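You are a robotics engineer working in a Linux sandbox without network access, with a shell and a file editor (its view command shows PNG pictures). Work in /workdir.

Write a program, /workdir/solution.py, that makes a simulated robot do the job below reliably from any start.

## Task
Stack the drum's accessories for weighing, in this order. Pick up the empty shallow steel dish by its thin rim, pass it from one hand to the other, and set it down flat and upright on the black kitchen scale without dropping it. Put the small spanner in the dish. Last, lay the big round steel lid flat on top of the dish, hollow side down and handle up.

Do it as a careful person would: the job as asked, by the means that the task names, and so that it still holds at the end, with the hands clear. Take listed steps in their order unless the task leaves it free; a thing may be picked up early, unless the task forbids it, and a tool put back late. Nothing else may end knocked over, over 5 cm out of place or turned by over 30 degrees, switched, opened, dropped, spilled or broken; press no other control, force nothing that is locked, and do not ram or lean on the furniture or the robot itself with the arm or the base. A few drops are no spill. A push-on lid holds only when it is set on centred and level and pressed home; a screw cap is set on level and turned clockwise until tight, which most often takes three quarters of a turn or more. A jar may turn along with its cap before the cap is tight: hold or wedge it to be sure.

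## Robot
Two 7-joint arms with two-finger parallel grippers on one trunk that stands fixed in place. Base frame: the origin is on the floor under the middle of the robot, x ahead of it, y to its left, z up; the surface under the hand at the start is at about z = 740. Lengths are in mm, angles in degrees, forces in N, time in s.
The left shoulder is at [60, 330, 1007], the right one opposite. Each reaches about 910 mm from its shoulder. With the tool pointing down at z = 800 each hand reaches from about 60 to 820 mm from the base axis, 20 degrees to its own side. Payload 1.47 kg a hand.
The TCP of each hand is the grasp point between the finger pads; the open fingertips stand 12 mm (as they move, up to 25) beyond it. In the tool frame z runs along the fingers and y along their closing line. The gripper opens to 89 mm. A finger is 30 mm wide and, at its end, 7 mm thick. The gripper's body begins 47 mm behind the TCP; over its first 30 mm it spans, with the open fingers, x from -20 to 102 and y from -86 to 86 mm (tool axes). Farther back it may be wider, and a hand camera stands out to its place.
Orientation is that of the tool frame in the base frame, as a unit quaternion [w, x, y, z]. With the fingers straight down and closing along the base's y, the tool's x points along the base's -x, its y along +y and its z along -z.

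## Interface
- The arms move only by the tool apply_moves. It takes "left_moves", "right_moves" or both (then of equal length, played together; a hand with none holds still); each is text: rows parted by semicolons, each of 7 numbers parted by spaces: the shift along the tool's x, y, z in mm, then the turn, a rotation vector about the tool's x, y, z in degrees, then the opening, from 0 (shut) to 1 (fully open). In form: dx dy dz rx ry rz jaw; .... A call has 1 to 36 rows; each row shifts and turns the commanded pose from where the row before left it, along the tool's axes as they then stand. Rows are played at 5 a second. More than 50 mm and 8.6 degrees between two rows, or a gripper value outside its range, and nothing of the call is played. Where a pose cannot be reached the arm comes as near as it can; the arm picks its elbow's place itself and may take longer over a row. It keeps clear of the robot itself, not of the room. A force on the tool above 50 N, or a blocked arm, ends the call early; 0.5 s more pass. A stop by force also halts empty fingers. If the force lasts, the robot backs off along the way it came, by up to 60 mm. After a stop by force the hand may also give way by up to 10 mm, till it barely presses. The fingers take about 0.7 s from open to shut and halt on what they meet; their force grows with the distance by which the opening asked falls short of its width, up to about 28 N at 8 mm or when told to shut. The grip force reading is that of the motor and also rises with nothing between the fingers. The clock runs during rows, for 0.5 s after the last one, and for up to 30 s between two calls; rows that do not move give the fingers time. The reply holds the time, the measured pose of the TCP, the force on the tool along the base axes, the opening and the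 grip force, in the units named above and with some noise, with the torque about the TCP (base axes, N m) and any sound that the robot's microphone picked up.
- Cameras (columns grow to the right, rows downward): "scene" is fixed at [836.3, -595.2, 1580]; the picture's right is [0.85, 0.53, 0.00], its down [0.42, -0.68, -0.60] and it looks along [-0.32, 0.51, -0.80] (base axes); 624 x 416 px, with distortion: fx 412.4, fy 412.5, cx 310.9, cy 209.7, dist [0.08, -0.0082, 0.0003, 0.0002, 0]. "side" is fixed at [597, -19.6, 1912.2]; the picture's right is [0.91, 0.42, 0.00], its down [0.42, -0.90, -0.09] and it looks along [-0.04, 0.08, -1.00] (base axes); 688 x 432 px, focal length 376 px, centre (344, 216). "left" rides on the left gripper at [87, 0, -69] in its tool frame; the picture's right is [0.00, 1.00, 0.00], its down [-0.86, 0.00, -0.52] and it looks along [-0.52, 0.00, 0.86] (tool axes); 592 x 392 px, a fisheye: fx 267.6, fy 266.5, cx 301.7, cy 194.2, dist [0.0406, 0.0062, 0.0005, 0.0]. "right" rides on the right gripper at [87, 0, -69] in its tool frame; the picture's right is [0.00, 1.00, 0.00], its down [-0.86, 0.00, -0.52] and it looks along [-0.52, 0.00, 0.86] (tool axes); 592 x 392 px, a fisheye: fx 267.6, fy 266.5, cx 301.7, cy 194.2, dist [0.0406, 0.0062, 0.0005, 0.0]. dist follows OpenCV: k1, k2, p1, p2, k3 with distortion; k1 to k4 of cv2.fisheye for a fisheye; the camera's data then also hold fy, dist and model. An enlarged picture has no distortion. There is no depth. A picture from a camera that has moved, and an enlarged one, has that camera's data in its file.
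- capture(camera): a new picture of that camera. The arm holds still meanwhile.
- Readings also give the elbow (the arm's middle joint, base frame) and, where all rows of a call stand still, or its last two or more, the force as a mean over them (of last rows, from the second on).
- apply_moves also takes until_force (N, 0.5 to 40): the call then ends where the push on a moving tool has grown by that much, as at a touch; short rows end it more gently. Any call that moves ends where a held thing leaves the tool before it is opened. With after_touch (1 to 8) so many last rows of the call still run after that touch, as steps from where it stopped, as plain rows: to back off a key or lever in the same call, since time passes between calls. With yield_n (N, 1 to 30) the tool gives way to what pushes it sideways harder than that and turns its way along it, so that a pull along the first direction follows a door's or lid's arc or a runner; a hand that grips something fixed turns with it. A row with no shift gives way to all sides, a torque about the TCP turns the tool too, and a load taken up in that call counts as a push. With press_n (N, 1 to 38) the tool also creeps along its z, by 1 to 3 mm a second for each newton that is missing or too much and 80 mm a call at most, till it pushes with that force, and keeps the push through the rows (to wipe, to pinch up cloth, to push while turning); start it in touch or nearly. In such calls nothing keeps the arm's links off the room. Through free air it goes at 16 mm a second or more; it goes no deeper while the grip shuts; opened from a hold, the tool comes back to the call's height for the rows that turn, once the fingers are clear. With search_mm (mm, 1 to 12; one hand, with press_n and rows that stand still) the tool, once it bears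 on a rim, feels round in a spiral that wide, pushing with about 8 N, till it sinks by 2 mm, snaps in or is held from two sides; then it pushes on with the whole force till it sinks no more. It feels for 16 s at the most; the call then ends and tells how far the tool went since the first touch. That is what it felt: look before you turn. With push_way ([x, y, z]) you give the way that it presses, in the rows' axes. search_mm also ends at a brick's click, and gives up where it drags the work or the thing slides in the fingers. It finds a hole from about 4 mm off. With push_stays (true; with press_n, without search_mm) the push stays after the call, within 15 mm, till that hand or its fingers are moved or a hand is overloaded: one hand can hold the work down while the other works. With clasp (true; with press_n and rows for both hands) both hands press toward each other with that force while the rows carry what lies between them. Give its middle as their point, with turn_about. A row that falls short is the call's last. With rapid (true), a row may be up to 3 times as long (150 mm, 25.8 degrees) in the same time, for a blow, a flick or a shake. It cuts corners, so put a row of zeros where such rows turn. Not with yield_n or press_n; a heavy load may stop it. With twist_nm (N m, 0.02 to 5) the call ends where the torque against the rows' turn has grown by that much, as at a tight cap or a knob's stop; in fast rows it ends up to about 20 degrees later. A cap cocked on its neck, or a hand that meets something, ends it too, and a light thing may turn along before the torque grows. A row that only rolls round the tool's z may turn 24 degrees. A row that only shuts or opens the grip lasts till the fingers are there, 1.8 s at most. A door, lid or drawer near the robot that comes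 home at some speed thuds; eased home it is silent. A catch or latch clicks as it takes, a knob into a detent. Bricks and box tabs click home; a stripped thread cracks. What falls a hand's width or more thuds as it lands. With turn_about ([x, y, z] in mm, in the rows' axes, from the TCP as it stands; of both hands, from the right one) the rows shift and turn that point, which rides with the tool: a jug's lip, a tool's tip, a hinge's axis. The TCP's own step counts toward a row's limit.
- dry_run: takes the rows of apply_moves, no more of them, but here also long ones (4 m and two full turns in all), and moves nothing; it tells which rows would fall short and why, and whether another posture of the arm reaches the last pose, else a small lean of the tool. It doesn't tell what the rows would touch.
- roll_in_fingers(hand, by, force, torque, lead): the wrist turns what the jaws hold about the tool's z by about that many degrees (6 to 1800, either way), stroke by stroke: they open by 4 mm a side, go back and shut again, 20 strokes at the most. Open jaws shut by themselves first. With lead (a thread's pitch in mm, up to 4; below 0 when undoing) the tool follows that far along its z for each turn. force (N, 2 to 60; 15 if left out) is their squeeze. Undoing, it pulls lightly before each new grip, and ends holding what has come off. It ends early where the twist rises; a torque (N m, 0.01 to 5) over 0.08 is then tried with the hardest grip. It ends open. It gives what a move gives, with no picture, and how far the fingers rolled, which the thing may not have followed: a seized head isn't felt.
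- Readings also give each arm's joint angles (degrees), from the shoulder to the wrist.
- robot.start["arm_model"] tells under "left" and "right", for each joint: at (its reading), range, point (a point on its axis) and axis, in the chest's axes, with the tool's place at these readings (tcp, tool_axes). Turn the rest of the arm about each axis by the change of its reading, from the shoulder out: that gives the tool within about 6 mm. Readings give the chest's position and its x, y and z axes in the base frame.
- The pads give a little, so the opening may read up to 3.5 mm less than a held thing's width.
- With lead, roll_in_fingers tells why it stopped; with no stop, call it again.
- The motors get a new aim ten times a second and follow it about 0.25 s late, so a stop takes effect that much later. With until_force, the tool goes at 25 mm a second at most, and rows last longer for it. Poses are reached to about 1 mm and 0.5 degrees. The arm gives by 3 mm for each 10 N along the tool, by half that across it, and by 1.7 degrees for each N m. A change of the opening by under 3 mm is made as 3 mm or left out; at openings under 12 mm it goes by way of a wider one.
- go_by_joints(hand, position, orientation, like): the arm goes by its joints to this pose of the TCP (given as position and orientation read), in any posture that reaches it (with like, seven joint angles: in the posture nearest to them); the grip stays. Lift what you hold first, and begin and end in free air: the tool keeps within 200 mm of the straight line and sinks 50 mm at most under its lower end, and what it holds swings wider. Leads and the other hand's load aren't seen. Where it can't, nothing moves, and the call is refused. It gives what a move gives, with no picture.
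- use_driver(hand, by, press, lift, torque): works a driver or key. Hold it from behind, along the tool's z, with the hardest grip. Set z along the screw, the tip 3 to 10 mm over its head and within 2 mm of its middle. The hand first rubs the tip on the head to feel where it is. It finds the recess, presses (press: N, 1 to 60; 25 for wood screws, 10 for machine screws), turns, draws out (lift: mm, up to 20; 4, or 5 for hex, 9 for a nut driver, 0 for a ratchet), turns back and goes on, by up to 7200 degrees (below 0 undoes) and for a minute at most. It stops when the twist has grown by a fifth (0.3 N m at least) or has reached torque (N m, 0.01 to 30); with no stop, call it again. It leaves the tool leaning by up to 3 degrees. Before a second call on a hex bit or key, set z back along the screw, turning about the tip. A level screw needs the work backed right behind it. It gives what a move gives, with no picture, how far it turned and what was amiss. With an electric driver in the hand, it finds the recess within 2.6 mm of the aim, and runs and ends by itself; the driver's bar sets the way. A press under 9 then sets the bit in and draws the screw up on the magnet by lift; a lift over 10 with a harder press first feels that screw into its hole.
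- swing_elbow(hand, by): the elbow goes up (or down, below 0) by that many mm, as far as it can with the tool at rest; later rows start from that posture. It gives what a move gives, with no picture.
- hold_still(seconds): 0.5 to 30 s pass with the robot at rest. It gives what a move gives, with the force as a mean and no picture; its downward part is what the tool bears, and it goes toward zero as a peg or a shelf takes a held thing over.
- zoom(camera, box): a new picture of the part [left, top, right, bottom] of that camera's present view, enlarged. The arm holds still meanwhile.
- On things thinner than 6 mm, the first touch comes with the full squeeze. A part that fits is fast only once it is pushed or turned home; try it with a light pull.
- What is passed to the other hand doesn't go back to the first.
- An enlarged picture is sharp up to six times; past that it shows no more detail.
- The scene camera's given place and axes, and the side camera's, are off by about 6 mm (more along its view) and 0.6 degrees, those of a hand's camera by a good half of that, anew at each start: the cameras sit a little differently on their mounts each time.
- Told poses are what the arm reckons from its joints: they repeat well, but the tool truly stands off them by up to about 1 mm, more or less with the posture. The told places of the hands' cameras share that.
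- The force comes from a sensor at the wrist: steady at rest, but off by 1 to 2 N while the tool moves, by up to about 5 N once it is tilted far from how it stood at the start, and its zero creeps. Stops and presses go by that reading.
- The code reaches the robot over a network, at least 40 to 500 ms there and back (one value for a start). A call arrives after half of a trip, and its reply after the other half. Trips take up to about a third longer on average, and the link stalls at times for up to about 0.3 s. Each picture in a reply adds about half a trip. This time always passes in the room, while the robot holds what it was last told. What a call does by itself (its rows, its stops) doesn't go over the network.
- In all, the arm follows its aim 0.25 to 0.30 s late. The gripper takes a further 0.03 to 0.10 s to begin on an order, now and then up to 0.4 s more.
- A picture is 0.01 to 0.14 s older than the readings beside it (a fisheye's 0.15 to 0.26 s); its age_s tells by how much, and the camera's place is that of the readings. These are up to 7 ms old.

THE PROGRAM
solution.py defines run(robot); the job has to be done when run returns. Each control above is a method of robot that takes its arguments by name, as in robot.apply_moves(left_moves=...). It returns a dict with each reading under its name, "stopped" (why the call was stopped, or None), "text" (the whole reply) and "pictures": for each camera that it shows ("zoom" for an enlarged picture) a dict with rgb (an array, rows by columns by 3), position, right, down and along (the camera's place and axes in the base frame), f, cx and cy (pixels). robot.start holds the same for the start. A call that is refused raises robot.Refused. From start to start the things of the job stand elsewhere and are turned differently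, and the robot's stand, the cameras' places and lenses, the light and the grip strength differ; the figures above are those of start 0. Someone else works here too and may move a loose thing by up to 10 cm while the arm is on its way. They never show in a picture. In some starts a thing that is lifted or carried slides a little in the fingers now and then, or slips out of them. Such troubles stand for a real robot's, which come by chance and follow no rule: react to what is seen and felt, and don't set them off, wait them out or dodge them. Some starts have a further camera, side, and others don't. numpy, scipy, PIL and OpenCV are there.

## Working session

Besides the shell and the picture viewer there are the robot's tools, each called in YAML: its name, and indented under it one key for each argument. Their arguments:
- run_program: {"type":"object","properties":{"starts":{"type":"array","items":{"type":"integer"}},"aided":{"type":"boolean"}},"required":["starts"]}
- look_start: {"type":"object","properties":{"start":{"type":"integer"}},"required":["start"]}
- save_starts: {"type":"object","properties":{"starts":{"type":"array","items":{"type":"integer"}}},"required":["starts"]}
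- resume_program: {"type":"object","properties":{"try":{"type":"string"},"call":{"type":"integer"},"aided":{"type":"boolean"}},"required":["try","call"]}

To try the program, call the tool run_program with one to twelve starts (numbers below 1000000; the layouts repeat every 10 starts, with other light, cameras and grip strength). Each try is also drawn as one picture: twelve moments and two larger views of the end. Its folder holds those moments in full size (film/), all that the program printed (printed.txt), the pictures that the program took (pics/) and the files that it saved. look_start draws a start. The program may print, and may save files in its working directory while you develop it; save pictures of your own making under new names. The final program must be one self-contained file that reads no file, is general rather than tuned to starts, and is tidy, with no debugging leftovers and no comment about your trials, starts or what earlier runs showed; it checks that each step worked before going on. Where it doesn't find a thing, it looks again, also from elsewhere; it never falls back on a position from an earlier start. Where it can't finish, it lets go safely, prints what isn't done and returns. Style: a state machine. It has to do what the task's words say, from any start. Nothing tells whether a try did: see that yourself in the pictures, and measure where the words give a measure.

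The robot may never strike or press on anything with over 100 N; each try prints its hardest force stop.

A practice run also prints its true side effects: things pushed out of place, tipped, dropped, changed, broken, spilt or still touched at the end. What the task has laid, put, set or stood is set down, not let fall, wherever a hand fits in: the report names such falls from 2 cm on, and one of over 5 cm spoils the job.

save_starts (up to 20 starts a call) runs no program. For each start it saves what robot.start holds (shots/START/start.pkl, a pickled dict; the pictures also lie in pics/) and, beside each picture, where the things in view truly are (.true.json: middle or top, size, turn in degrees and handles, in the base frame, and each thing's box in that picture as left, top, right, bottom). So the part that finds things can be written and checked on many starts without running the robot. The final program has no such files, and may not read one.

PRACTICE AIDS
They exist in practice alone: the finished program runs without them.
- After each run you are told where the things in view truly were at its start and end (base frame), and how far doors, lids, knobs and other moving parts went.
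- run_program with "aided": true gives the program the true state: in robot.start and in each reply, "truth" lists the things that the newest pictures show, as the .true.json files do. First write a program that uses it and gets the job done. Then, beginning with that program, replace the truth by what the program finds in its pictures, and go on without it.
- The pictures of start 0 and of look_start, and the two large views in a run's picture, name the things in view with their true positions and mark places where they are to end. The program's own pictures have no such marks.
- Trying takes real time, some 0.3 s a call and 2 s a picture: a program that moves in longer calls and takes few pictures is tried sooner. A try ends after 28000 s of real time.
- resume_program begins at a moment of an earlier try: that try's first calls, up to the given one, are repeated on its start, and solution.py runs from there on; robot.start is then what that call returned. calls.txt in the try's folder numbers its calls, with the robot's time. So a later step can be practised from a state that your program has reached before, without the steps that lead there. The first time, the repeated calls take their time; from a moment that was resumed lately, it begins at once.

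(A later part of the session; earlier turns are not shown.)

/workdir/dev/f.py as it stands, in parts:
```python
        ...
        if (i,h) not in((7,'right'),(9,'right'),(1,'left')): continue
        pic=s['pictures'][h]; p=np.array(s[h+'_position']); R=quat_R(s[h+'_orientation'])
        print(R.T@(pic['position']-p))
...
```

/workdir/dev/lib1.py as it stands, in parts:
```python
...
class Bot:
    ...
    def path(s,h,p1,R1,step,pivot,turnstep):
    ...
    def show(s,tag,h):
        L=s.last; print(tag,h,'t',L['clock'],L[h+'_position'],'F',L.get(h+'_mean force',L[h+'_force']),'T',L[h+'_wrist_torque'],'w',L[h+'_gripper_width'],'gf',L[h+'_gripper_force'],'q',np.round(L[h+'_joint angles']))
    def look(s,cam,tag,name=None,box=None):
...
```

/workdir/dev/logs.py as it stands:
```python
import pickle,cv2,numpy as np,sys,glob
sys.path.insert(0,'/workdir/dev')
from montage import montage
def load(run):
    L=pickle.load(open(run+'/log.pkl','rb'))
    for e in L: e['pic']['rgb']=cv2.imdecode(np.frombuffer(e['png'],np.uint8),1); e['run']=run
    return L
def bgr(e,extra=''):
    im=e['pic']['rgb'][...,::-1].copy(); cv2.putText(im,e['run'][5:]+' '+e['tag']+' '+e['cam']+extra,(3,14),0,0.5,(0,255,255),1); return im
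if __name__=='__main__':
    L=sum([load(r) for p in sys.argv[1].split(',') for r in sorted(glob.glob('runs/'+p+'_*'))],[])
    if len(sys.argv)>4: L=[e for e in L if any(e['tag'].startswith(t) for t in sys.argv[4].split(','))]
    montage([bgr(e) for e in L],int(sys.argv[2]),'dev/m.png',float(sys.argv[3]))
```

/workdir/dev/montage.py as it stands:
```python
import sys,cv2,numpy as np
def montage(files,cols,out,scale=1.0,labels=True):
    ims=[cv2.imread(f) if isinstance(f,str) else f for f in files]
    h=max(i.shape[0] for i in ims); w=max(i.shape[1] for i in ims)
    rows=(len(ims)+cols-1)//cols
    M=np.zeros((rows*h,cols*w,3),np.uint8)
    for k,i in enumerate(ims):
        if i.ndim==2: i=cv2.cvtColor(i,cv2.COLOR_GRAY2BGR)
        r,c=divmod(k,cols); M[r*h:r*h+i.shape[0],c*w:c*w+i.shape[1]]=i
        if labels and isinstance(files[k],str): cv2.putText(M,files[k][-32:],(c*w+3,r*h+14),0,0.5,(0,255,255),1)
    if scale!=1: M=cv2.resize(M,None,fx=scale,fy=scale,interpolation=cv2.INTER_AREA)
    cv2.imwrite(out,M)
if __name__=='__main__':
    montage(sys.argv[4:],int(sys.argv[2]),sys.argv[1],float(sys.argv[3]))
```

View /workdir/dev/m.png

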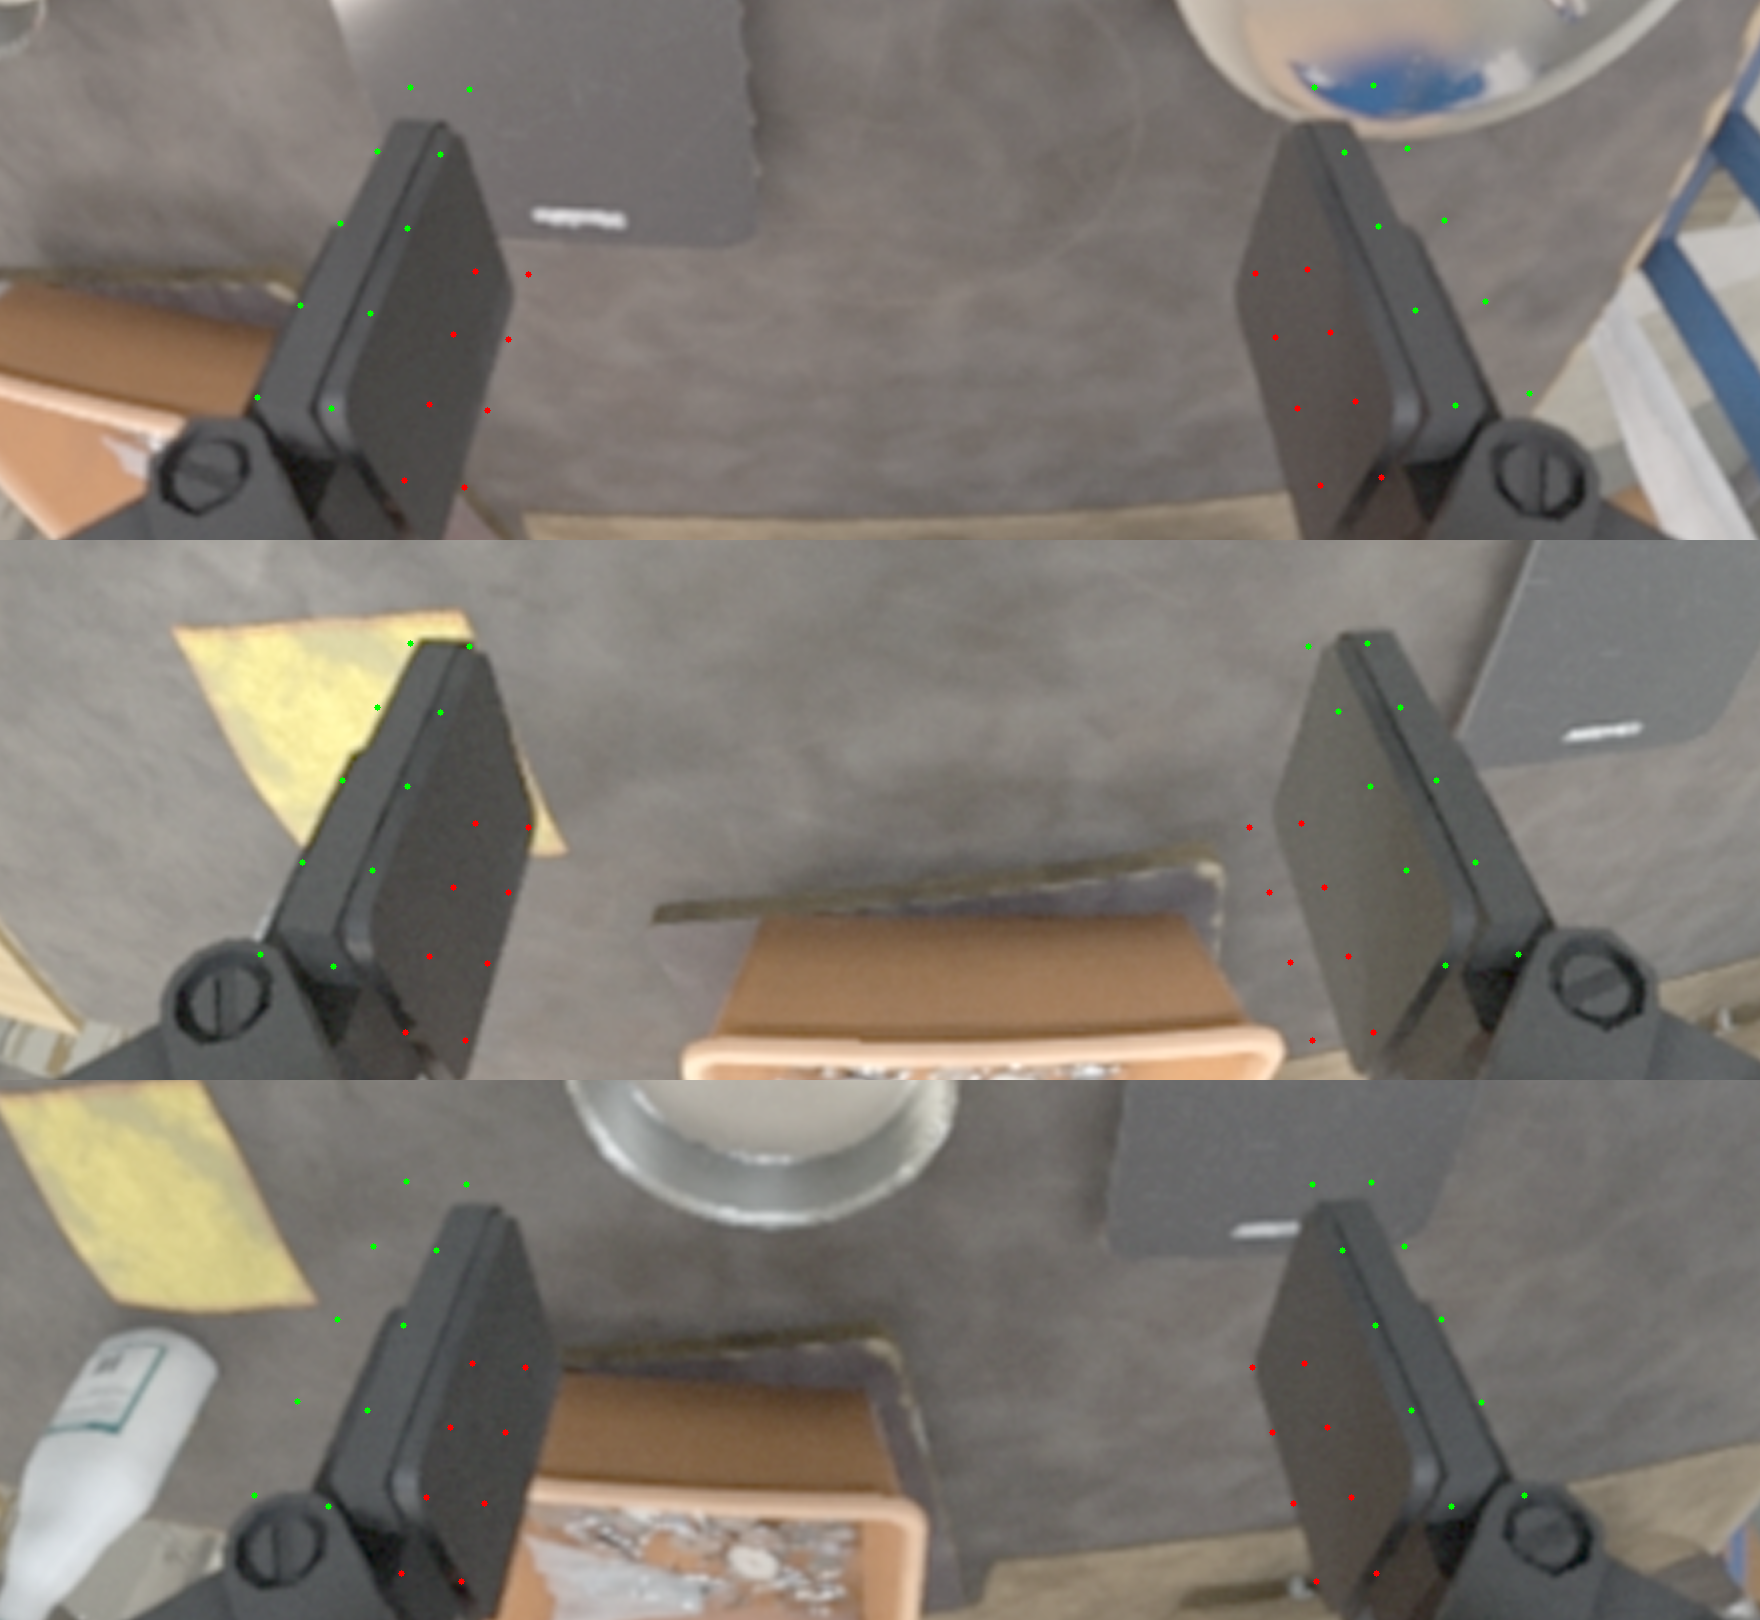

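```bash
cd /workdir; mkdir -p src; cat > src/a_geometry.py <<'E'
# ---------------------------------------------------------------- geometry

UP = np.array([0.0, 0.0, 1.0])


def unit(vector):
    vector = np.asarray(vector, float)
    return vector / (np.linalg.norm(vector, axis=-1, keepdims=True) + 1e-12)


def heading(degrees):
    """The level unit vector that points this many degrees left of straight ahead."""
    angle = np.radians(degrees)
    return np.stack([np.cos(angle), np.sin(angle), np.zeros_like(angle)], -1)


def bearing(vector):
    return float(np.degrees(np.arctan2(vector[1], vector[0])))


def wrap(degrees, period=360.0):
    return (degrees + period / 2) % period - period / 2


def turn(axis, degrees):
    return Rotation.from_rotvec(unit(axis) * np.radians(degrees)).as_matrix()


def angle_between(a, b):
    return float(np.degrees(np.arccos(np.clip(unit(a) @ unit(b), -1, 1))))


def level_gap(a, b):
    return float(np.hypot(a[0] - b[0], a[1] - b[1]))


def at_height(point, z):
    return np.array([point[0], point[1], z], float)


def frame(x, z):
    """The axes with this z, and with x as near to the given one as can be."""
    z = unit(z)
    y = unit(np.cross(z, x))
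    return np.stack([np.cross(y, z), y, z], 1)


class Pose:
    """A place p and axes R; `a @ b` chains two poses."""

    def __init__(self, p, R=np.eye(3)):
        self.p = np.array(p, float)
        self.R = np.array(R, float)

    def __matmul__(self, other):
        return Pose(self.apply(other.p), self.R @ other.R)

    def apply(self, points):
        return np.asarray(points, float) @ self.R.T + self.p

    def inverse(self):
        return Pose(-self.R.T @ self.p, self.R.T)

    def shifted(self, shift):
        return Pose(self.p + shift, self.R)

    def backed(self, distance):
        return self.shifted(-distance * self.R[:, 2])

    def nudged(self, step):
        """Shifted (mm) and turned about its own place (degrees), along the base axes."""
        return Pose(self.p + step[:3], Rotation.from_rotvec(step[3:], degrees=True).as_matrix() @ self.R)

    def step_to(self, other):
        rotation = Rotation.from_matrix(other.R @ self.R.T)
        return np.r_[other.p - self.p, rotation.as_rotvec(degrees=True)]

    def is_near(self, other, mm, degrees):
        step = self.step_to(other)
        return np.linalg.norm(step[:3]) <= mm and np.linalg.norm(step[3:]) <= degrees

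    @property
    def yaw(self):
        return bearing(self.R[:, 0])

    @property
    def tilt(self):
        return angle_between(self.R[:, 2], UP)


E
cat > src/b_view.py <<'E'
# ---------------------------------------------------------------- pictures

def tip_length(opening):
    """How far the fingertips stand beyond the TCP."""
    return float(np.interp(opening, [0, 22, 40, 62, 89], [24.5, 25.2, 23.8, 20.5, 12.0]))


def hand_boxes(opening):
    """Boxes in the tool frame, as pairs of corners, that cover fingers, links and body."""
    half, tip = opening / 2, tip_length(opening)
    boxes = [((-22, -60, -250), (24, 60, -45))]
    for side in (-1, 1):
        boxes.append(((-16, side * (half - 1), tip - 45), (16, side * (half + 9), tip + 1)))
        boxes.append(((-18, side * (half - 3), tip - 70), (18, side * (half + 22), tip - 38)))
    return boxes


class View:
    """One picture with its camera, and the hands (pose, opening) that may hide things in it."""

    def __init__(self, picture, hands=(), correction=np.zeros(3)):
        self.picture = picture
        self.hands = hands
        self.place = np.asarray(picture["position"], float) + correction
        self.axes = np.stack([picture["right"], picture["down"], picture["along"]], 1).astype(float)
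        self.rgb = cv2.GaussianBlur(np.asarray(picture["rgb"], np.float32), (0, 0), 0.8)
        self.level = np.log((self.rgb.mean(2) + self.rgb.min(2)) / 2 + 12)
        self.slope = gradient(self.level)

    def project(self, points):
        """Pixels of the points, and whether they lie in the picture."""
        picture = self.picture
        x, y, z = np.moveaxis((np.asarray(points, float) - self.place) @ self.axes, -1, 0)
        k = picture.get("dist")
        off_axis = np.arctan2(np.hypot(x, y), z)
        if picture.get("model") == "fisheye":
            gain = off_axis * np.polyval([*k[3::-1], 1], off_axis ** 2) / (np.hypot(x, y) + 1e-9)
            u, v = x * gain, y * gain
        else:
            u, v = x / np.maximum(z, 1), y / np.maximum(z, 1)
            if k is not None:
                r2 = np.minimum(u * u + v * v, 2)
                gain = np.polyval([k[4], k[1], k[0], 1], r2)
                u, v = (u * gain + 2 * k[2] * u * v + k[3] * (r2 + 2 * u * u),
                        v * gain + 2 * k[3] * u * v + k[2] * (r2 + 2 * v * v))
        column = picture["f"] * u + picture["cx"] - 0.5
        row = picture.get("fy", picture["f"]) * v + picture["cy"] - 0.5
        rows, columns = self.level.shape
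        inside = (off_axis < 1.06) & (column > 2) & (column < columns - 3) & (row > 2) & (row < rows - 3)
        return np.stack([column, row], -1), inside

    def hidden(self, points):
        """Whether a hand stands between the camera and each point."""
        covered = np.zeros(np.shape(points)[:-1], bool)
        for pose, opening in self.hands:
            eye = pose.inverse().apply(self.place)
            rays = pose.inverse().apply(points) - eye + 1e-9
            for corner, opposite in hand_boxes(opening):
                a, b = (corner - eye) / rays, (opposite - eye) / rays
                enters, leaves = np.minimum(a, b).max(-1), np.maximum(a, b).min(-1)
                covered |= (enters < leaves) & (enters < 1) & (leaves > 0)
        return covered

    def shows(self, points):
        return self.project(points)[1] & ~self.hidden(points)

    def levels_at(self, points):
        return sample(self.level, self.project(points)[0])


def gradient(image):
    return np.dstack([cv2.Scharr(image, cv2.CV_32F, 1, 0), cv2.Scharr(image, cv2.CV_32F, 0, 1)]) / 32


def sample(image, pixels):
    """The image's values at a list or a grid of pixels."""
    grid = np.clip(pixels, -1e4, 1e4).astype(np.float32).reshape(-1, pixels.shape[-2], 2)
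    values = cv2.remap(image, grid, None, cv2.INTER_LINEAR, borderMode=cv2.BORDER_REPLICATE)
    return values.reshape(pixels.shape[:-1] + image.shape[2:])


# ---------------------------------------------------------------- outlines

def line(start, end, spacing=2.5):
    """An edge as points and directions; seen from the camera, its left side is the brighter one."""
    start, end = np.array(start, float), np.array(end, float)
    count = max(2, round(np.linalg.norm(end - start) / spacing))
    points = start + np.outer((np.arange(count) + 0.5) / count, end - start)
    return points, np.tile(unit(end - start), (count, 1))


def arc(centre, radius, start=0, end=360, spacing=3.0):
    count = max(3, round(np.radians(end - start) * radius / spacing))
    angles = start + (end - start) * (np.arange(count) + 0.5) / count
    return np.array(centre, float) + radius * heading(angles), heading(angles + 90)


class Outline:
    """A thing's edges in its own frame. Either side of an edge in `either_way` may be the brighter."""

    def __init__(self, edges, either_way=()):
        every = [*edges, *either_way]
        self.points = np.vstack([points for points, _ in every])
        self.directions = np.vstack([directions for _, directions in every])
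        self.edge = np.concatenate([np.full(len(points), i) for i, (points, _) in enumerate(every)])
        self.signed = self.edge < len(edges)

    def in_sight(self, view, pose):
        return view.shows(pose.apply(self.points))

    def evidence(self, view, pose, offsets):
        """Edge strength (0 to 1) at these pixel offsets across the outline, and the way across."""
        pixels = view.project(pose.apply(self.points))[0]
        along = unit(view.project(pose.apply(self.points + self.directions))[0] - pixels)
        across = along[:, ::-1] * (1, -1)
        slope = sample(view.slope, pixels[:, None] + offsets[:, None] * across[:, None])
        rise = np.einsum("ijk,ik->ij", slope, across)
        rise = np.where(self.signed[:, None], np.maximum(rise, 0), np.abs(rise))
        aligned = (rise ** 2 / (np.sum(slope ** 2, -1) + 1e-9)) ** 3
        return aligned * rise ** 2 / (rise ** 2 + 0.03 ** 2), rise, across

    def support(self, view, pose, edges=None, slack=1.5):
        """The share of the outline, or of some of its edges, that the picture bears out."""
        chosen = np.ones_like(self.signed) if edges is None else np.isin(self.edge, edges)
        seen = self.in_sight(view, pose) & chosen
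        strength = self.evidence(view, pose, np.linspace(-slack, slack, 5))[0].max(1)
        return float(strength[seen].sum() / max(seen.sum(), 0.55 * chosen.sum()))

    def fit(self, view, guess, spread, reach=8.0):
        """The pose near the guess whose outline lies best on the picture's edges.

        spread says how sure the guess is (mm and degrees, base axes); edges are first sought
        about `reach` pixels around, then ever more closely.
        """
        pose = guess
        prior = 1 / np.asarray(spread, float) ** 2
        for width in np.r_[np.geomspace(reach, 1.2, 14), [1.2] * 4]:
            offsets = np.arange(-round(5 * width), round(5 * width) + 1) / 2
            strength, rise, across = self.evidence(view, pose, offsets)
            pull = strength * rise * np.exp(-0.5 * (offsets / width) ** 2)
            total = pull.sum(1)
            miss = pull @ offsets / (total + 1e-9)
            weight = self.in_sight(view, pose) * total / (total + 0.15) / (width ** 2 + miss ** 2)
            pixels = view.project(pose.apply(self.points))[0]
            moved = view.project([pose.nudged(0.2 * step).apply(self.points) for step in np.eye(6)])[0]
            rates = np.sum((moved - pixels) * across, -1) / 0.2
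            pose = pose.nudged(np.linalg.solve((rates * weight) @ rates.T + np.diag(prior),
                                               rates @ (weight * miss) + prior * pose.step_to(guess)))
        return pose


E
cat > dev/vis.py <<'E'
import sys,glob,pickle,json,os,time
import numpy as np, cv2
from scipy.spatial.transform import Rotation
from enum import Enum, auto
sys.path.insert(0,'/workdir/dev')
from montage import montage
import logs
for f in sorted(glob.glob('/workdir/src/[0a-c]*.py')): exec(compile(open(f).read(),f,'exec'))
np.set_printoptions(precision=1,suppress=True,linewidth=200)
def hp(read,h):
    q=read[h+'_orientation']; return Pose(read[h+'_position'],Rotation.from_quat([*q[1:],q[0]]).as_matrix())
def hands(read): return [(hp(read,h),read[h+'_gripper_width']) for h in('left','right')]
def start(i): return pickle.load(open(f'/workdir/shots/{i}/start.pkl','rb'))
def start_truth(i):
    T={}
    for f in glob.glob(f'/workdir/shots/{i}/pics/*.true.json'):
        for t in json.load(open(f))['things']: T[t['name']]=t
    return T
def draw(view,items,K=1,text='',crop=False):
    im=np.ascontiguousarray(view.picture['rgb'][...,::-1]); im=cv2.resize(im,None,fx=K,fy=K,interpolation=cv2.INTER_CUBIC); allp=[]
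    for o,pose,col in items:
        uv=view.project(pose.apply(o.points))[0]; s=o.in_sight(view,pose)
        for u,k in zip(uv,s):
            if abs(u).max()<5000: cv2.circle(im,tuple(int(v) for v in (u+0.5)*K),1,col if k else (255,0,255),-1)
        allp.append(uv)
    if crop and allp:
        a=np.vstack(allp); c=(a.min(0)+a.max(0))/2*K; w=int(max(np.ptp(a,axis=0))*K*1.25+20); w=min(w,900*K)
        im=cv2.resize(cv2.getRectSubPix(im,(w,w),tuple(float(v) for v in c)),(crop,crop),interpolation=cv2.INTER_AREA)
    cv2.putText(im,text,(3,14),0,0.45,(0,255,255),1); return im
E
cat > dev/t1.py <<'E'
from vis import *
def finger_outline(opening):
    half,tip=opening/2,tip_length(opening); edges=[]
    for side in(-1,1):
        for a,b in(((-15,0,-35),(-15,0,-4)),((-11,0,0),(11,0,0)),((15,2,0),(15,6,0)),((15,6.8,-2),(15,6.8,-15)),((15,7.8,-19),(15,7.8,-37))):
            ends=[(x,side*(half+y),tip+z) for x,y,z in(a,b)]
            edges.append(line(*ends[::side],spacing=1.0))
    return Outline(edges)
if __name__=='__main__':
  ims=[];A=[]
  for i in range(20):
    s=start(i)
    for h in('left','right'):
        v=View(s['pictures'][h]); o=finger_outline(s[h+'_gripper_width']); P=hp(s,h)
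        f=o.fit(v,P,[5,5,5,.01,.01,.01],12); d=P.R.T@(P.p-f.p); A.append(d); print(i,h,d,round(o.support(v,f),2),end=' | ')
        if i in(1,7): ims.append(draw(v,[(o,f,(0,255,0))],3)[215*3:350*3,130*3:470*3])
    print()
  print(np.mean(A,0),np.std(A,0)); montage(ims,2,'/workdir/dev/m.png',0.9)
E
python3 dev/t1.py
```

```text
0 left [-0.3  3.6  1.8] 0.9 | 0 right [-1.1  0.7 -1.9] 0.92 | 
1 left [3.2 2.3 0.7] 0.9 | 1 right [ 2.6 -0.8 -2.8] 0.94 | 
2 left [3.6 2.3 0.2] 0.89 | 2 right [-4.6 -0.4  1.8] 0.93 | 
3 left [-1.3 -2.9  3.7] 0.88 | 3 right [-3.8  2.7  3.4] 0.9 | 
4 left [ 1.2 -2.3  3.6] 0.91 | 4 right [-0.6  2.1 -2.3] 0.91 | 
5 left [0.4 3.5 4.3] 0.81 | 5 right [-0.4  3.   5.5] 0.9 | 
6 left [ 1.5 -1.5  2.9] 0.89 | 6 right [-2.8 -1.7  7.3] 0.95 | 
7 left [0.6 0.8 3.1] 0.85 | 7 right [-2.4 -2.1  0.6] 0.94 | 
8 left [-1.3 -3.   1.1] 0.87 | 8 right [ 2.1 -1.  -4.1] 0.94 | 
9 left [ 2.2 -2.7  8.4] 0.93 | 9 right [ 5.3 -2.5 -3.9] 0.9 | 
10 left [-4.2  2.9  2.4] 0.87 | 10 right [ 1.  -0.4 -0.9] 0.94 | 
11 left [4.5 0.6 0.4] 0.85 | 11 right [-3.1 -2.5  5.5] 0.94 | 
12 left [-0.   1.8  0.1] 0.89 | 12 right [-7.1  1.3  4.5] 0.89 | 
13 left [-0.5 -1.3  0. ] 0.92 | 13 right [-3.5  2.2  4.5] 0.94 | 
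14 left [ 4.6  0.1 -1. ] 0.87 | 14 right [ 0.8  0.4 -1.2] 0.9 | 
15 left [-0.7  6.6  4.3] 0.83 | 15 right [-2.1 -2.2  5.7] 0.92 | 
16 left [ 2.5  3.6 -0.1] 0.88 | 16 right [-0.5  0.8 -2.3] 0.93 | 
17 left [-2.6 -0.9  4.6] 0.91 | 17 right [-3.8 -1.1  2.2] 0.92 | 
18 left [-2.   3.   5.6] 0.86 | 18 right [-4.6  3.1 -2.1] 0.91 | 
19 left [-1.8  0.2  3.8] 0.91 | 19 right [ 2.3 -1.9 -0.3] 0.94 | 
[-0.4  0.4  1.7] [2.8 2.3 3.1]
```

View /workdir/dev/m.png

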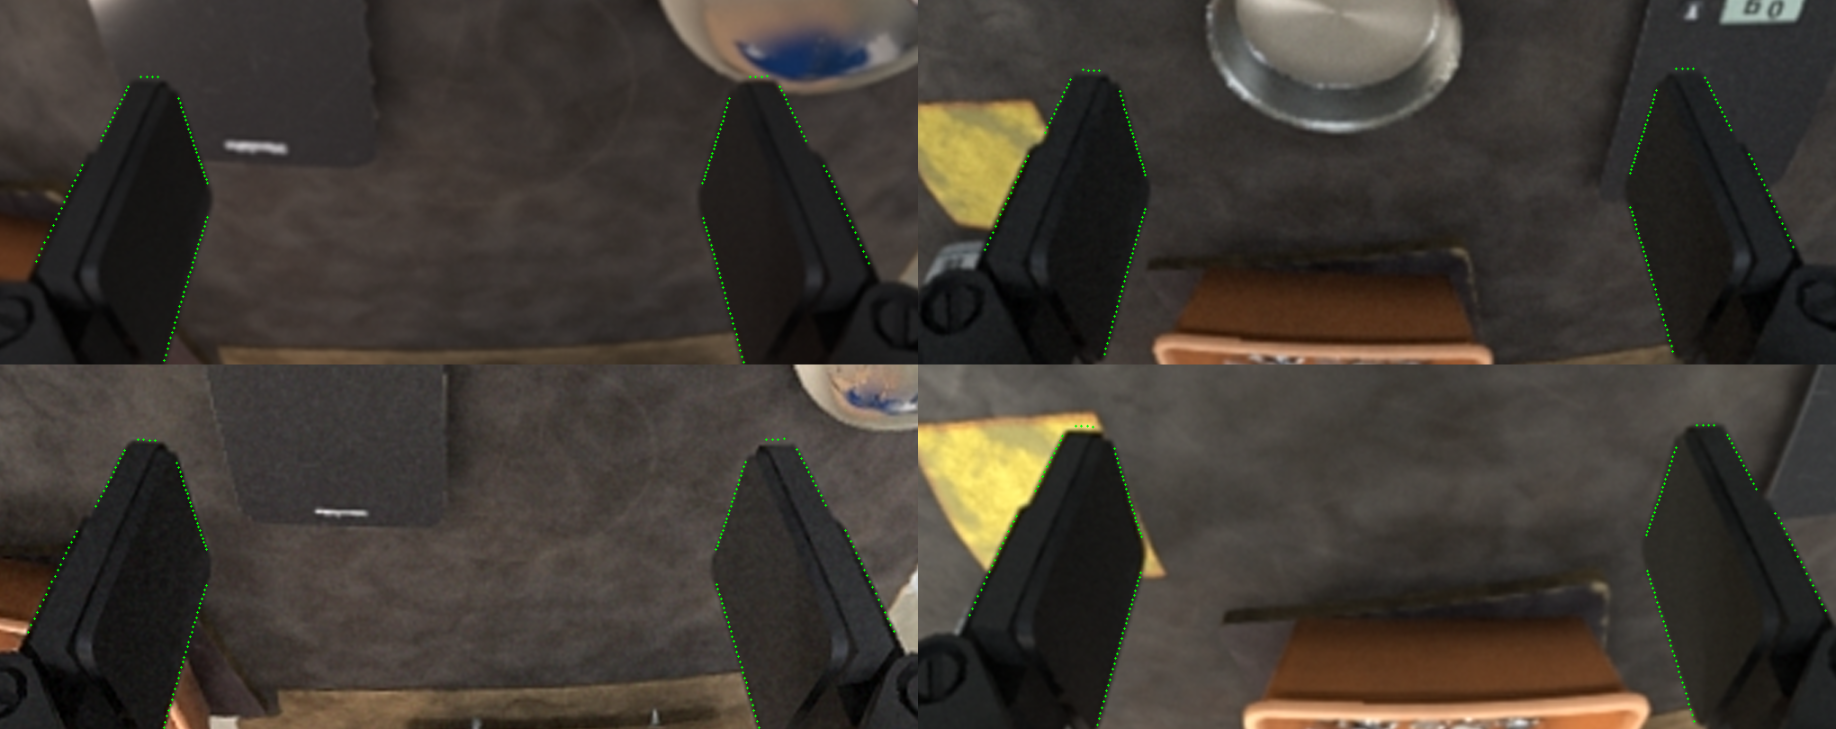

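```bash
cd /workdir; cat > dev/t2.py <<'E'
from vis import *
from t1 import finger_outline
runs=['runs/004_start1']+[f'runs/006_start{i}' for i in(0,2,4,5,9)]
def corr(i):
    s=start(i); C={}
    for h in('left','right'):
        v=View(s['pictures'][h]); o=finger_outline(s[h+'_gripper_width']); P=hp(s,h)
        f=o.fit(v,P,[5,5,5,.01,.01,.01],12); C[h]=P.R.T@(P.p-f.p)
    return C
ims=[]
def rect(v,P,hx,hy,res):
    X,Y=np.meshgrid(np.arange(-hx,hx+1e-6,res),-np.arange(-hy,hy+1e-6,res))
    uv=v.project(P.apply(np.stack([X,Y,0*X],-1)))[0]
    im=sample(np.ascontiguousarray(v.picture['rgb'][...,::-1]),uv).copy(); H,W=X.shape
    for k in range(-150,151,10):
        L=8 if k%50==0 else 3; p=int(round((k+hx)/res)); q=int(round((k+hy)/res))
        cv2.line(im,(p,H//2-L),(p,H//2+L),(0,255,0),1); cv2.line(im,(W//2-L,q),(W//2+L,q),(0,255,0),1)
    return im
os.chdir('/workdir')
for r in runs[:5]:
    C=corr(int(r.split('start')[1]))
    for e in logs.load(r):
        if e['cam'] not in C: continue
        v=View(e['pic'],hands(e['read']),hp(e['read'],e['cam']).R@C[e['cam']]); T=e['truth']
        def tp(n,z): return Pose(at_height(T[n]['centre'],z),turn(UP,T[n]['yaw']))
        if e['tag']=='scale': ims.append(rect(v,tp('kitchen scale',758),120,120,0.6))
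        if e['tag']=='sp_near': ims.append(rect(v,tp('spanner',744),70,70,0.35))
        if e['tag']=='lid_near': ims.append(rect(v,tp('drum lid',755),150,150,0.75)); ims.append(rect(v,tp('drum lid',799),70,70,0.35))
        if e['tag']=='sp_in': ims.append(rect(v,Pose(at_height(T['steel parts dish']['centre'],799)),80,80,0.4))
montage(ims,5,'dev/m.png',0.9)
E
python3 dev/t2.py
```

```text
(no output)
```

View /workdir/dev/m.png

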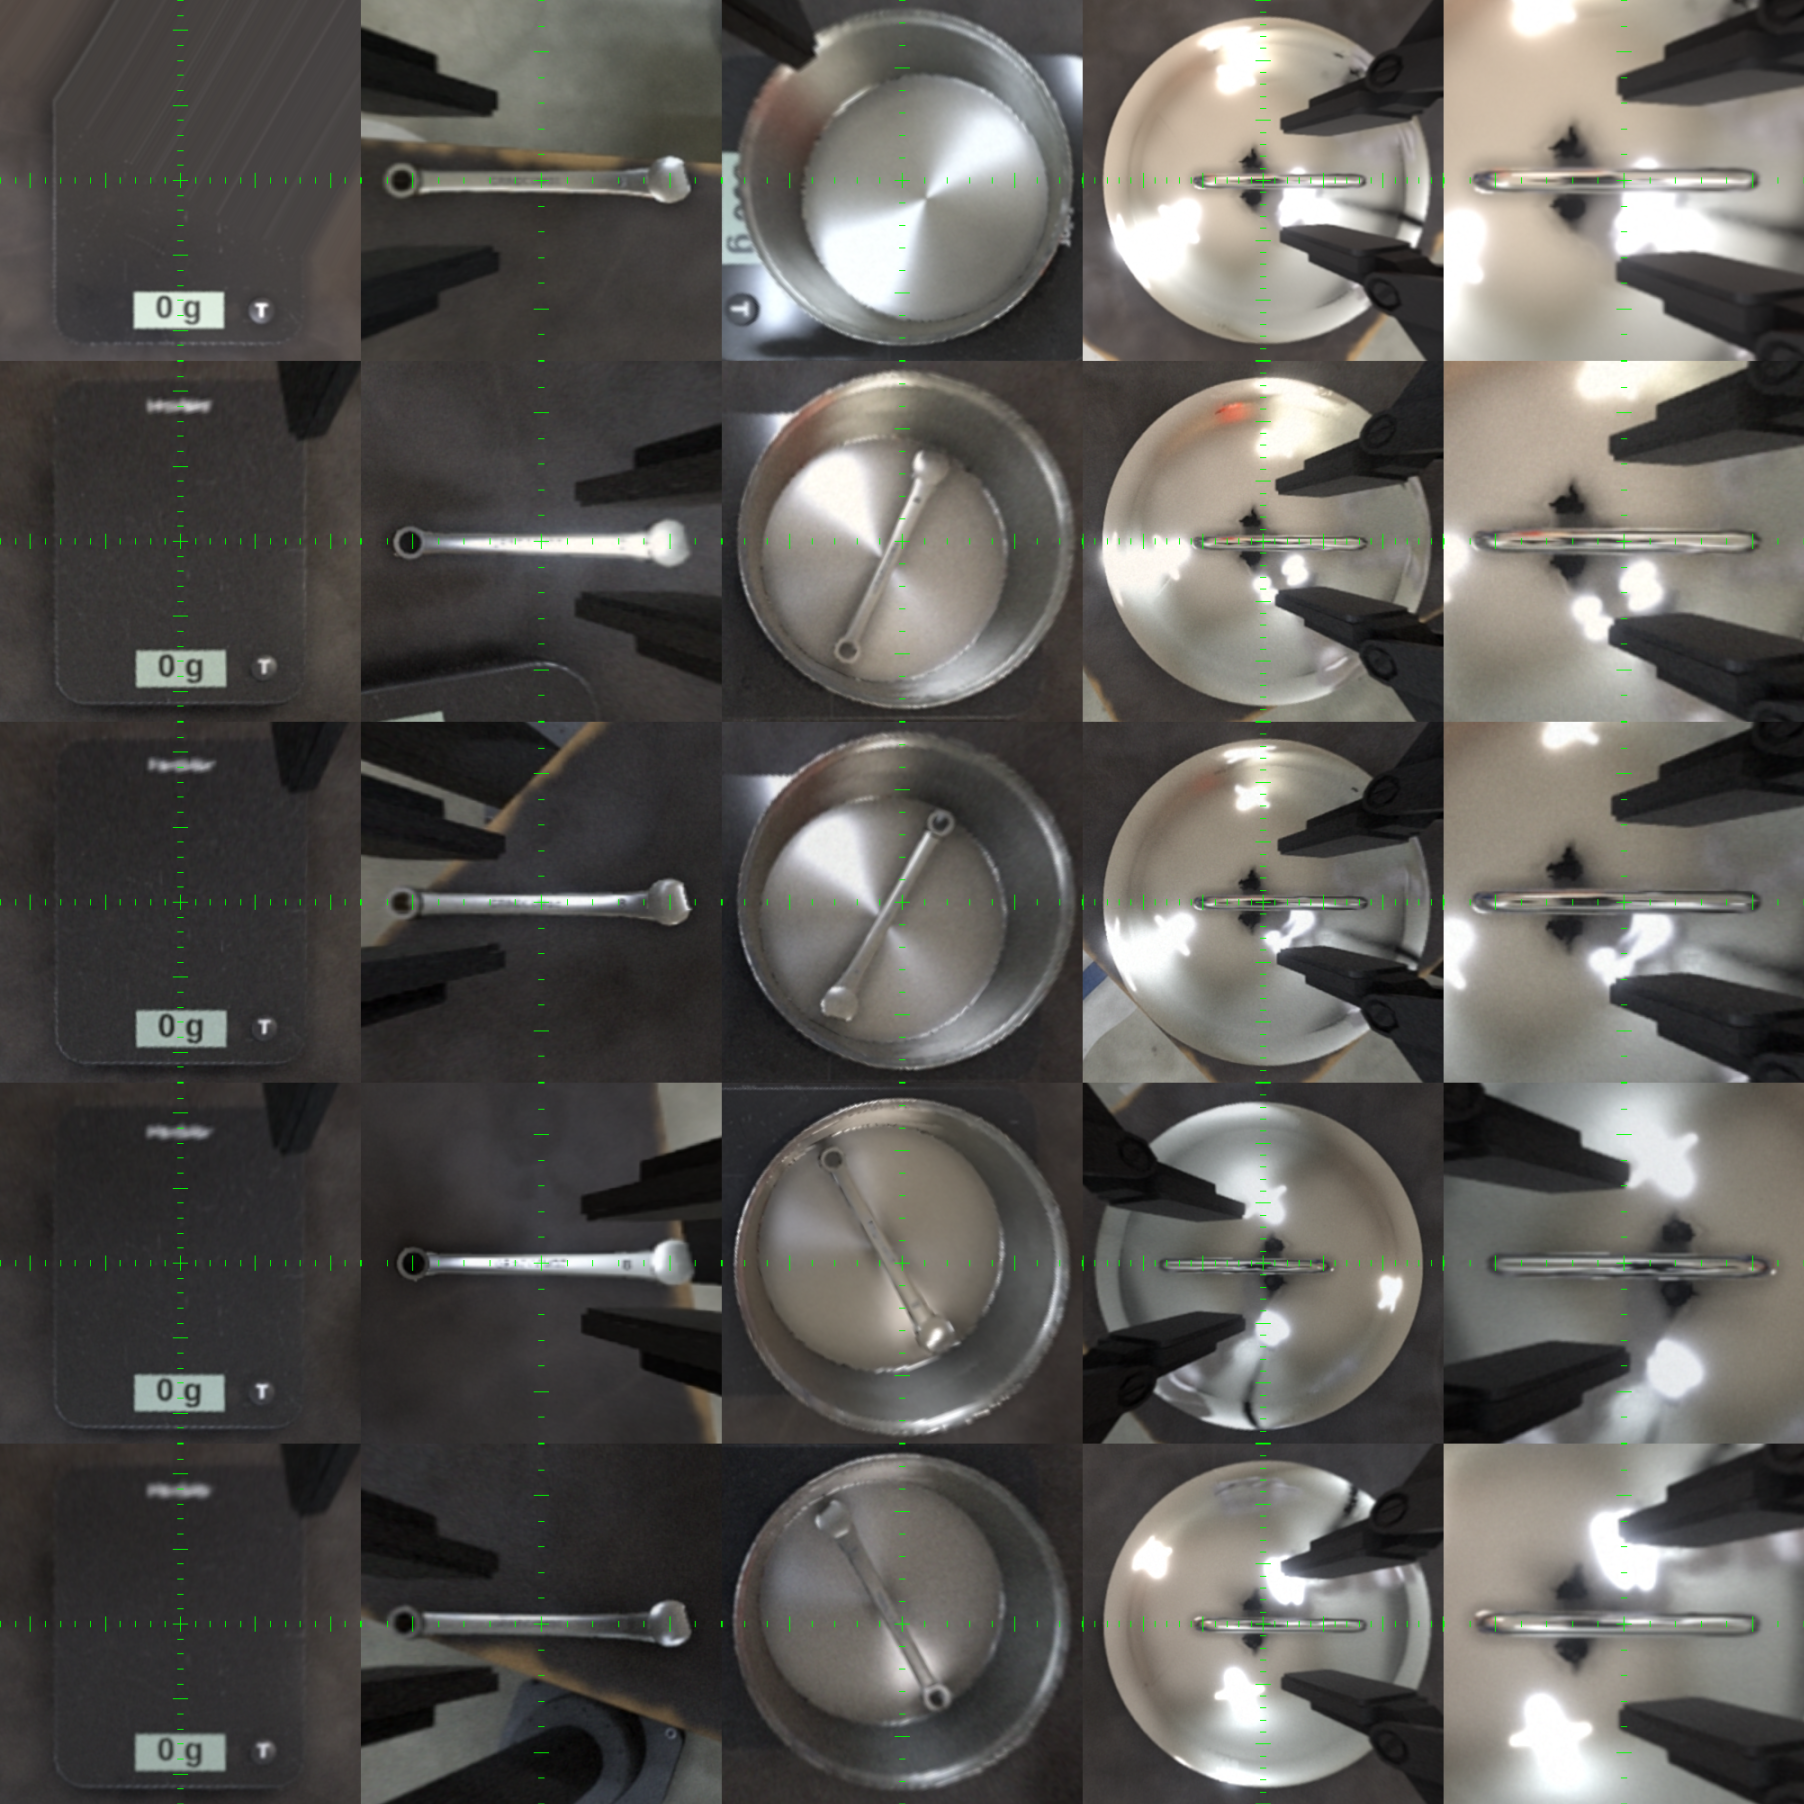

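```bash
cd /workdir; cat > dev/data.py <<'E'
from vis import *
os.chdir('/workdir')
from t1 import finger_outline
def corr(s):
    C={}
    for h in('left','right'):
        v=View(s['pictures'][h]); o=finger_outline(s[h+'_gripper_width']); P=hp(s,h)
        f=o.fit(v,P,[5,5,5,.01,.01,.01],12); C[h]=P.R.T@(P.p-f.p)
    return C
GOOD=['runs/004_start1']+[f'runs/006_start{i}' for i in(0,2,4,5,9)]
BAD=[f'runs/006_start{i}' for i in(3,6,7,8,11)]
def views(runs,tags):
    for r in runs:
        C=corr(start(int(r.split('start')[1])))
        for e in logs.load(r):
            if not any(e['tag'].startswith(t) for t in tags): continue
            c=hp(e['read'],e['cam']).R@C[e['cam']] if e['cam'] in C else np.zeros(3)
            v=View(e['pic'],hands(e['read']),c); v.T=e['truth']; v.name=r[5:].replace('_start','/')+' '+e['tag']; v.cam=e['cam']; v.tag=e['tag']; yield v
def start_views(ids,cams=('left','right','scene','side')):
    for i in ids:
        s=start(i); C=corr(s); T=start_truth(i)
        for cam in cams:
            if cam not in s['pictures']: continue
            v=View(s['pictures'][cam],hands(s),hp(s,cam).R@C[cam] if cam in C else np.zeros(3)); v.T=T; v.name=f'{i} {cam}'; v.cam=cam; v.tag='start'; yield v
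E
cat > dev/t3.py <<'E'
from data import *
ims=[]
for name,tags,rs,zs in(('steel parts dish',['dish_far','dish_near','dish_at','dish_on','sp_in'],np.arange(54,82,0.5),np.arange(-46,6,1.)),('drum lid',['lid_far','lid_near','lid_at','lid_on','survey'],np.arange(118,146,0.5),np.arange(-70,-18,1.))):
    S=np.zeros((len(zs),len(rs))); A=S.copy(); n=0
    for v in views(GOOD,tags):
        t=v.T[name]; P=Pose(at_height(t['centre'],t['foot_top_z'][1])); n+=1
        for i,z in enumerate(zs):
            o=Outline([arc((0,0,z),r,spacing=r/8) for r in rs]); st,rise,_=o.evidence(v,P,np.zeros(1)); s=o.in_sight(v,P)
            S[i]+=np.bincount(o.edge,np.minimum(rise[:,0],0.2)*s)/np.bincount(o.edge,s)
    S/=n
    from scipy.ndimage import maximum_filter
    for i,j in np.argwhere((S==maximum_filter(S,5))&(S>0.03)): print(name,'r',rs[j],'z',zs[i],round(S[i,j],3))
E
python3 dev/t3.py
```

```text
steel parts dish r 70.0 z -36.0 0.053
steel parts dish r 62.5 z -29.0 0.103
steel parts dish r 74.5 z 0.0 0.139
drum lid r 131.0 z -42.0 0.15
```

save_starts:
  starts: [20,21,22,23,24,25,26,27,28,29,30,31,32,33,34,35,36,37,38,39]

```text
shots/20: start.pkl, pics/000_scene.true.json, pics/000_right.true.json, pics/000_left.true.json, pics/000_side.true.json
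shots/21: start.pkl, pics/000_scene.true.json, pics/000_right.true.json, pics/000_left.true.json, pics/000_side.true.json
shots/22: start.pkl, pics/000_scene.true.json, pics/000_right.true.json, pics/000_left.true.json, pics/000_side.true.json
shots/23: start.pkl, pics/000_scene.true.json, pics/000_right.true.json, pics/000_left.true.json, pics/000_side.true.json
shots/24: start.pkl, pics/000_scene.true.json, pics/000_right.true.json, pics/000_left.true.json, pics/000_side.true.json
shots/25: start.pkl, pics/000_scene.true.json, pics/000_right.true.json, pics/000_left.true.json, pics/000_side.true.json
shots/26: start.pkl, pics/000_scene.true.json, pics/000_right.true.json, pics/000_left.true.json, pics/000_side.true.json
shots/27: start.pkl, pics/000_scene.true.json, pics/000_right.true.json, pics/000_left.true.json, pics/000_side.true.json
shots/28: start.pkl, pics/000_scene.true.json, pics/000_right.true.json, pics/000_left.true.json, pics/000_side.true.json
shots/29: start.pkl, pics/000_scene.true.json, pics/000_right.true.json, pics/000_left.true.json, pics/000_side.true.json
shots/30: start.pkl, pics/000_scene.true.json, pics/000_right.true.json, pics/000_left.true.json, pics/000_side.true.json
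shots/31: start.pkl, pics/000_scene.true.json, pics/000_right.true.json, pics/000_left.true.json, pics/000_side.true.json
shots/32: start.pkl, pics/000_scene.true.json, pics/000_right.true.json, pics/000_left.true.json, pics/000_side.true.json
shots/33: start.pkl, pics/000_scene.true.json, pics/000_right.true.json, pics/000_left.true.json, pics/000_side.true.json
shots/34: start.pkl, pics/000_scene.true.json, pics/000_right.true.json, pics/000_left.true.json, pics/000_side.true.json
shots/35: start.pkl, pics/000_scene.true.json, pics/000_right.true.json, pics/000_left.true.json, pics/000_side.true.json
shots/36: start.pkl, pics/000_scene.true.json, pics/000_right.true.json, pics/000_left.true.json, pics/000_side.true.json
shots/37: start.pkl, pics/000_scene.true.json, pics/000_right.true.json, pics/000_left.true.json, pics/000_side.true.json
shots/38: start.pkl, pics/000_scene.true.json, pics/000_right.true.json, pics/000_left.true.json, pics/000_side.true.json
shots/39: start.pkl, pics/000_scene.true.json, pics/000_right.true.json, pics/000_left.true.json, pics/000_side.true.json
```

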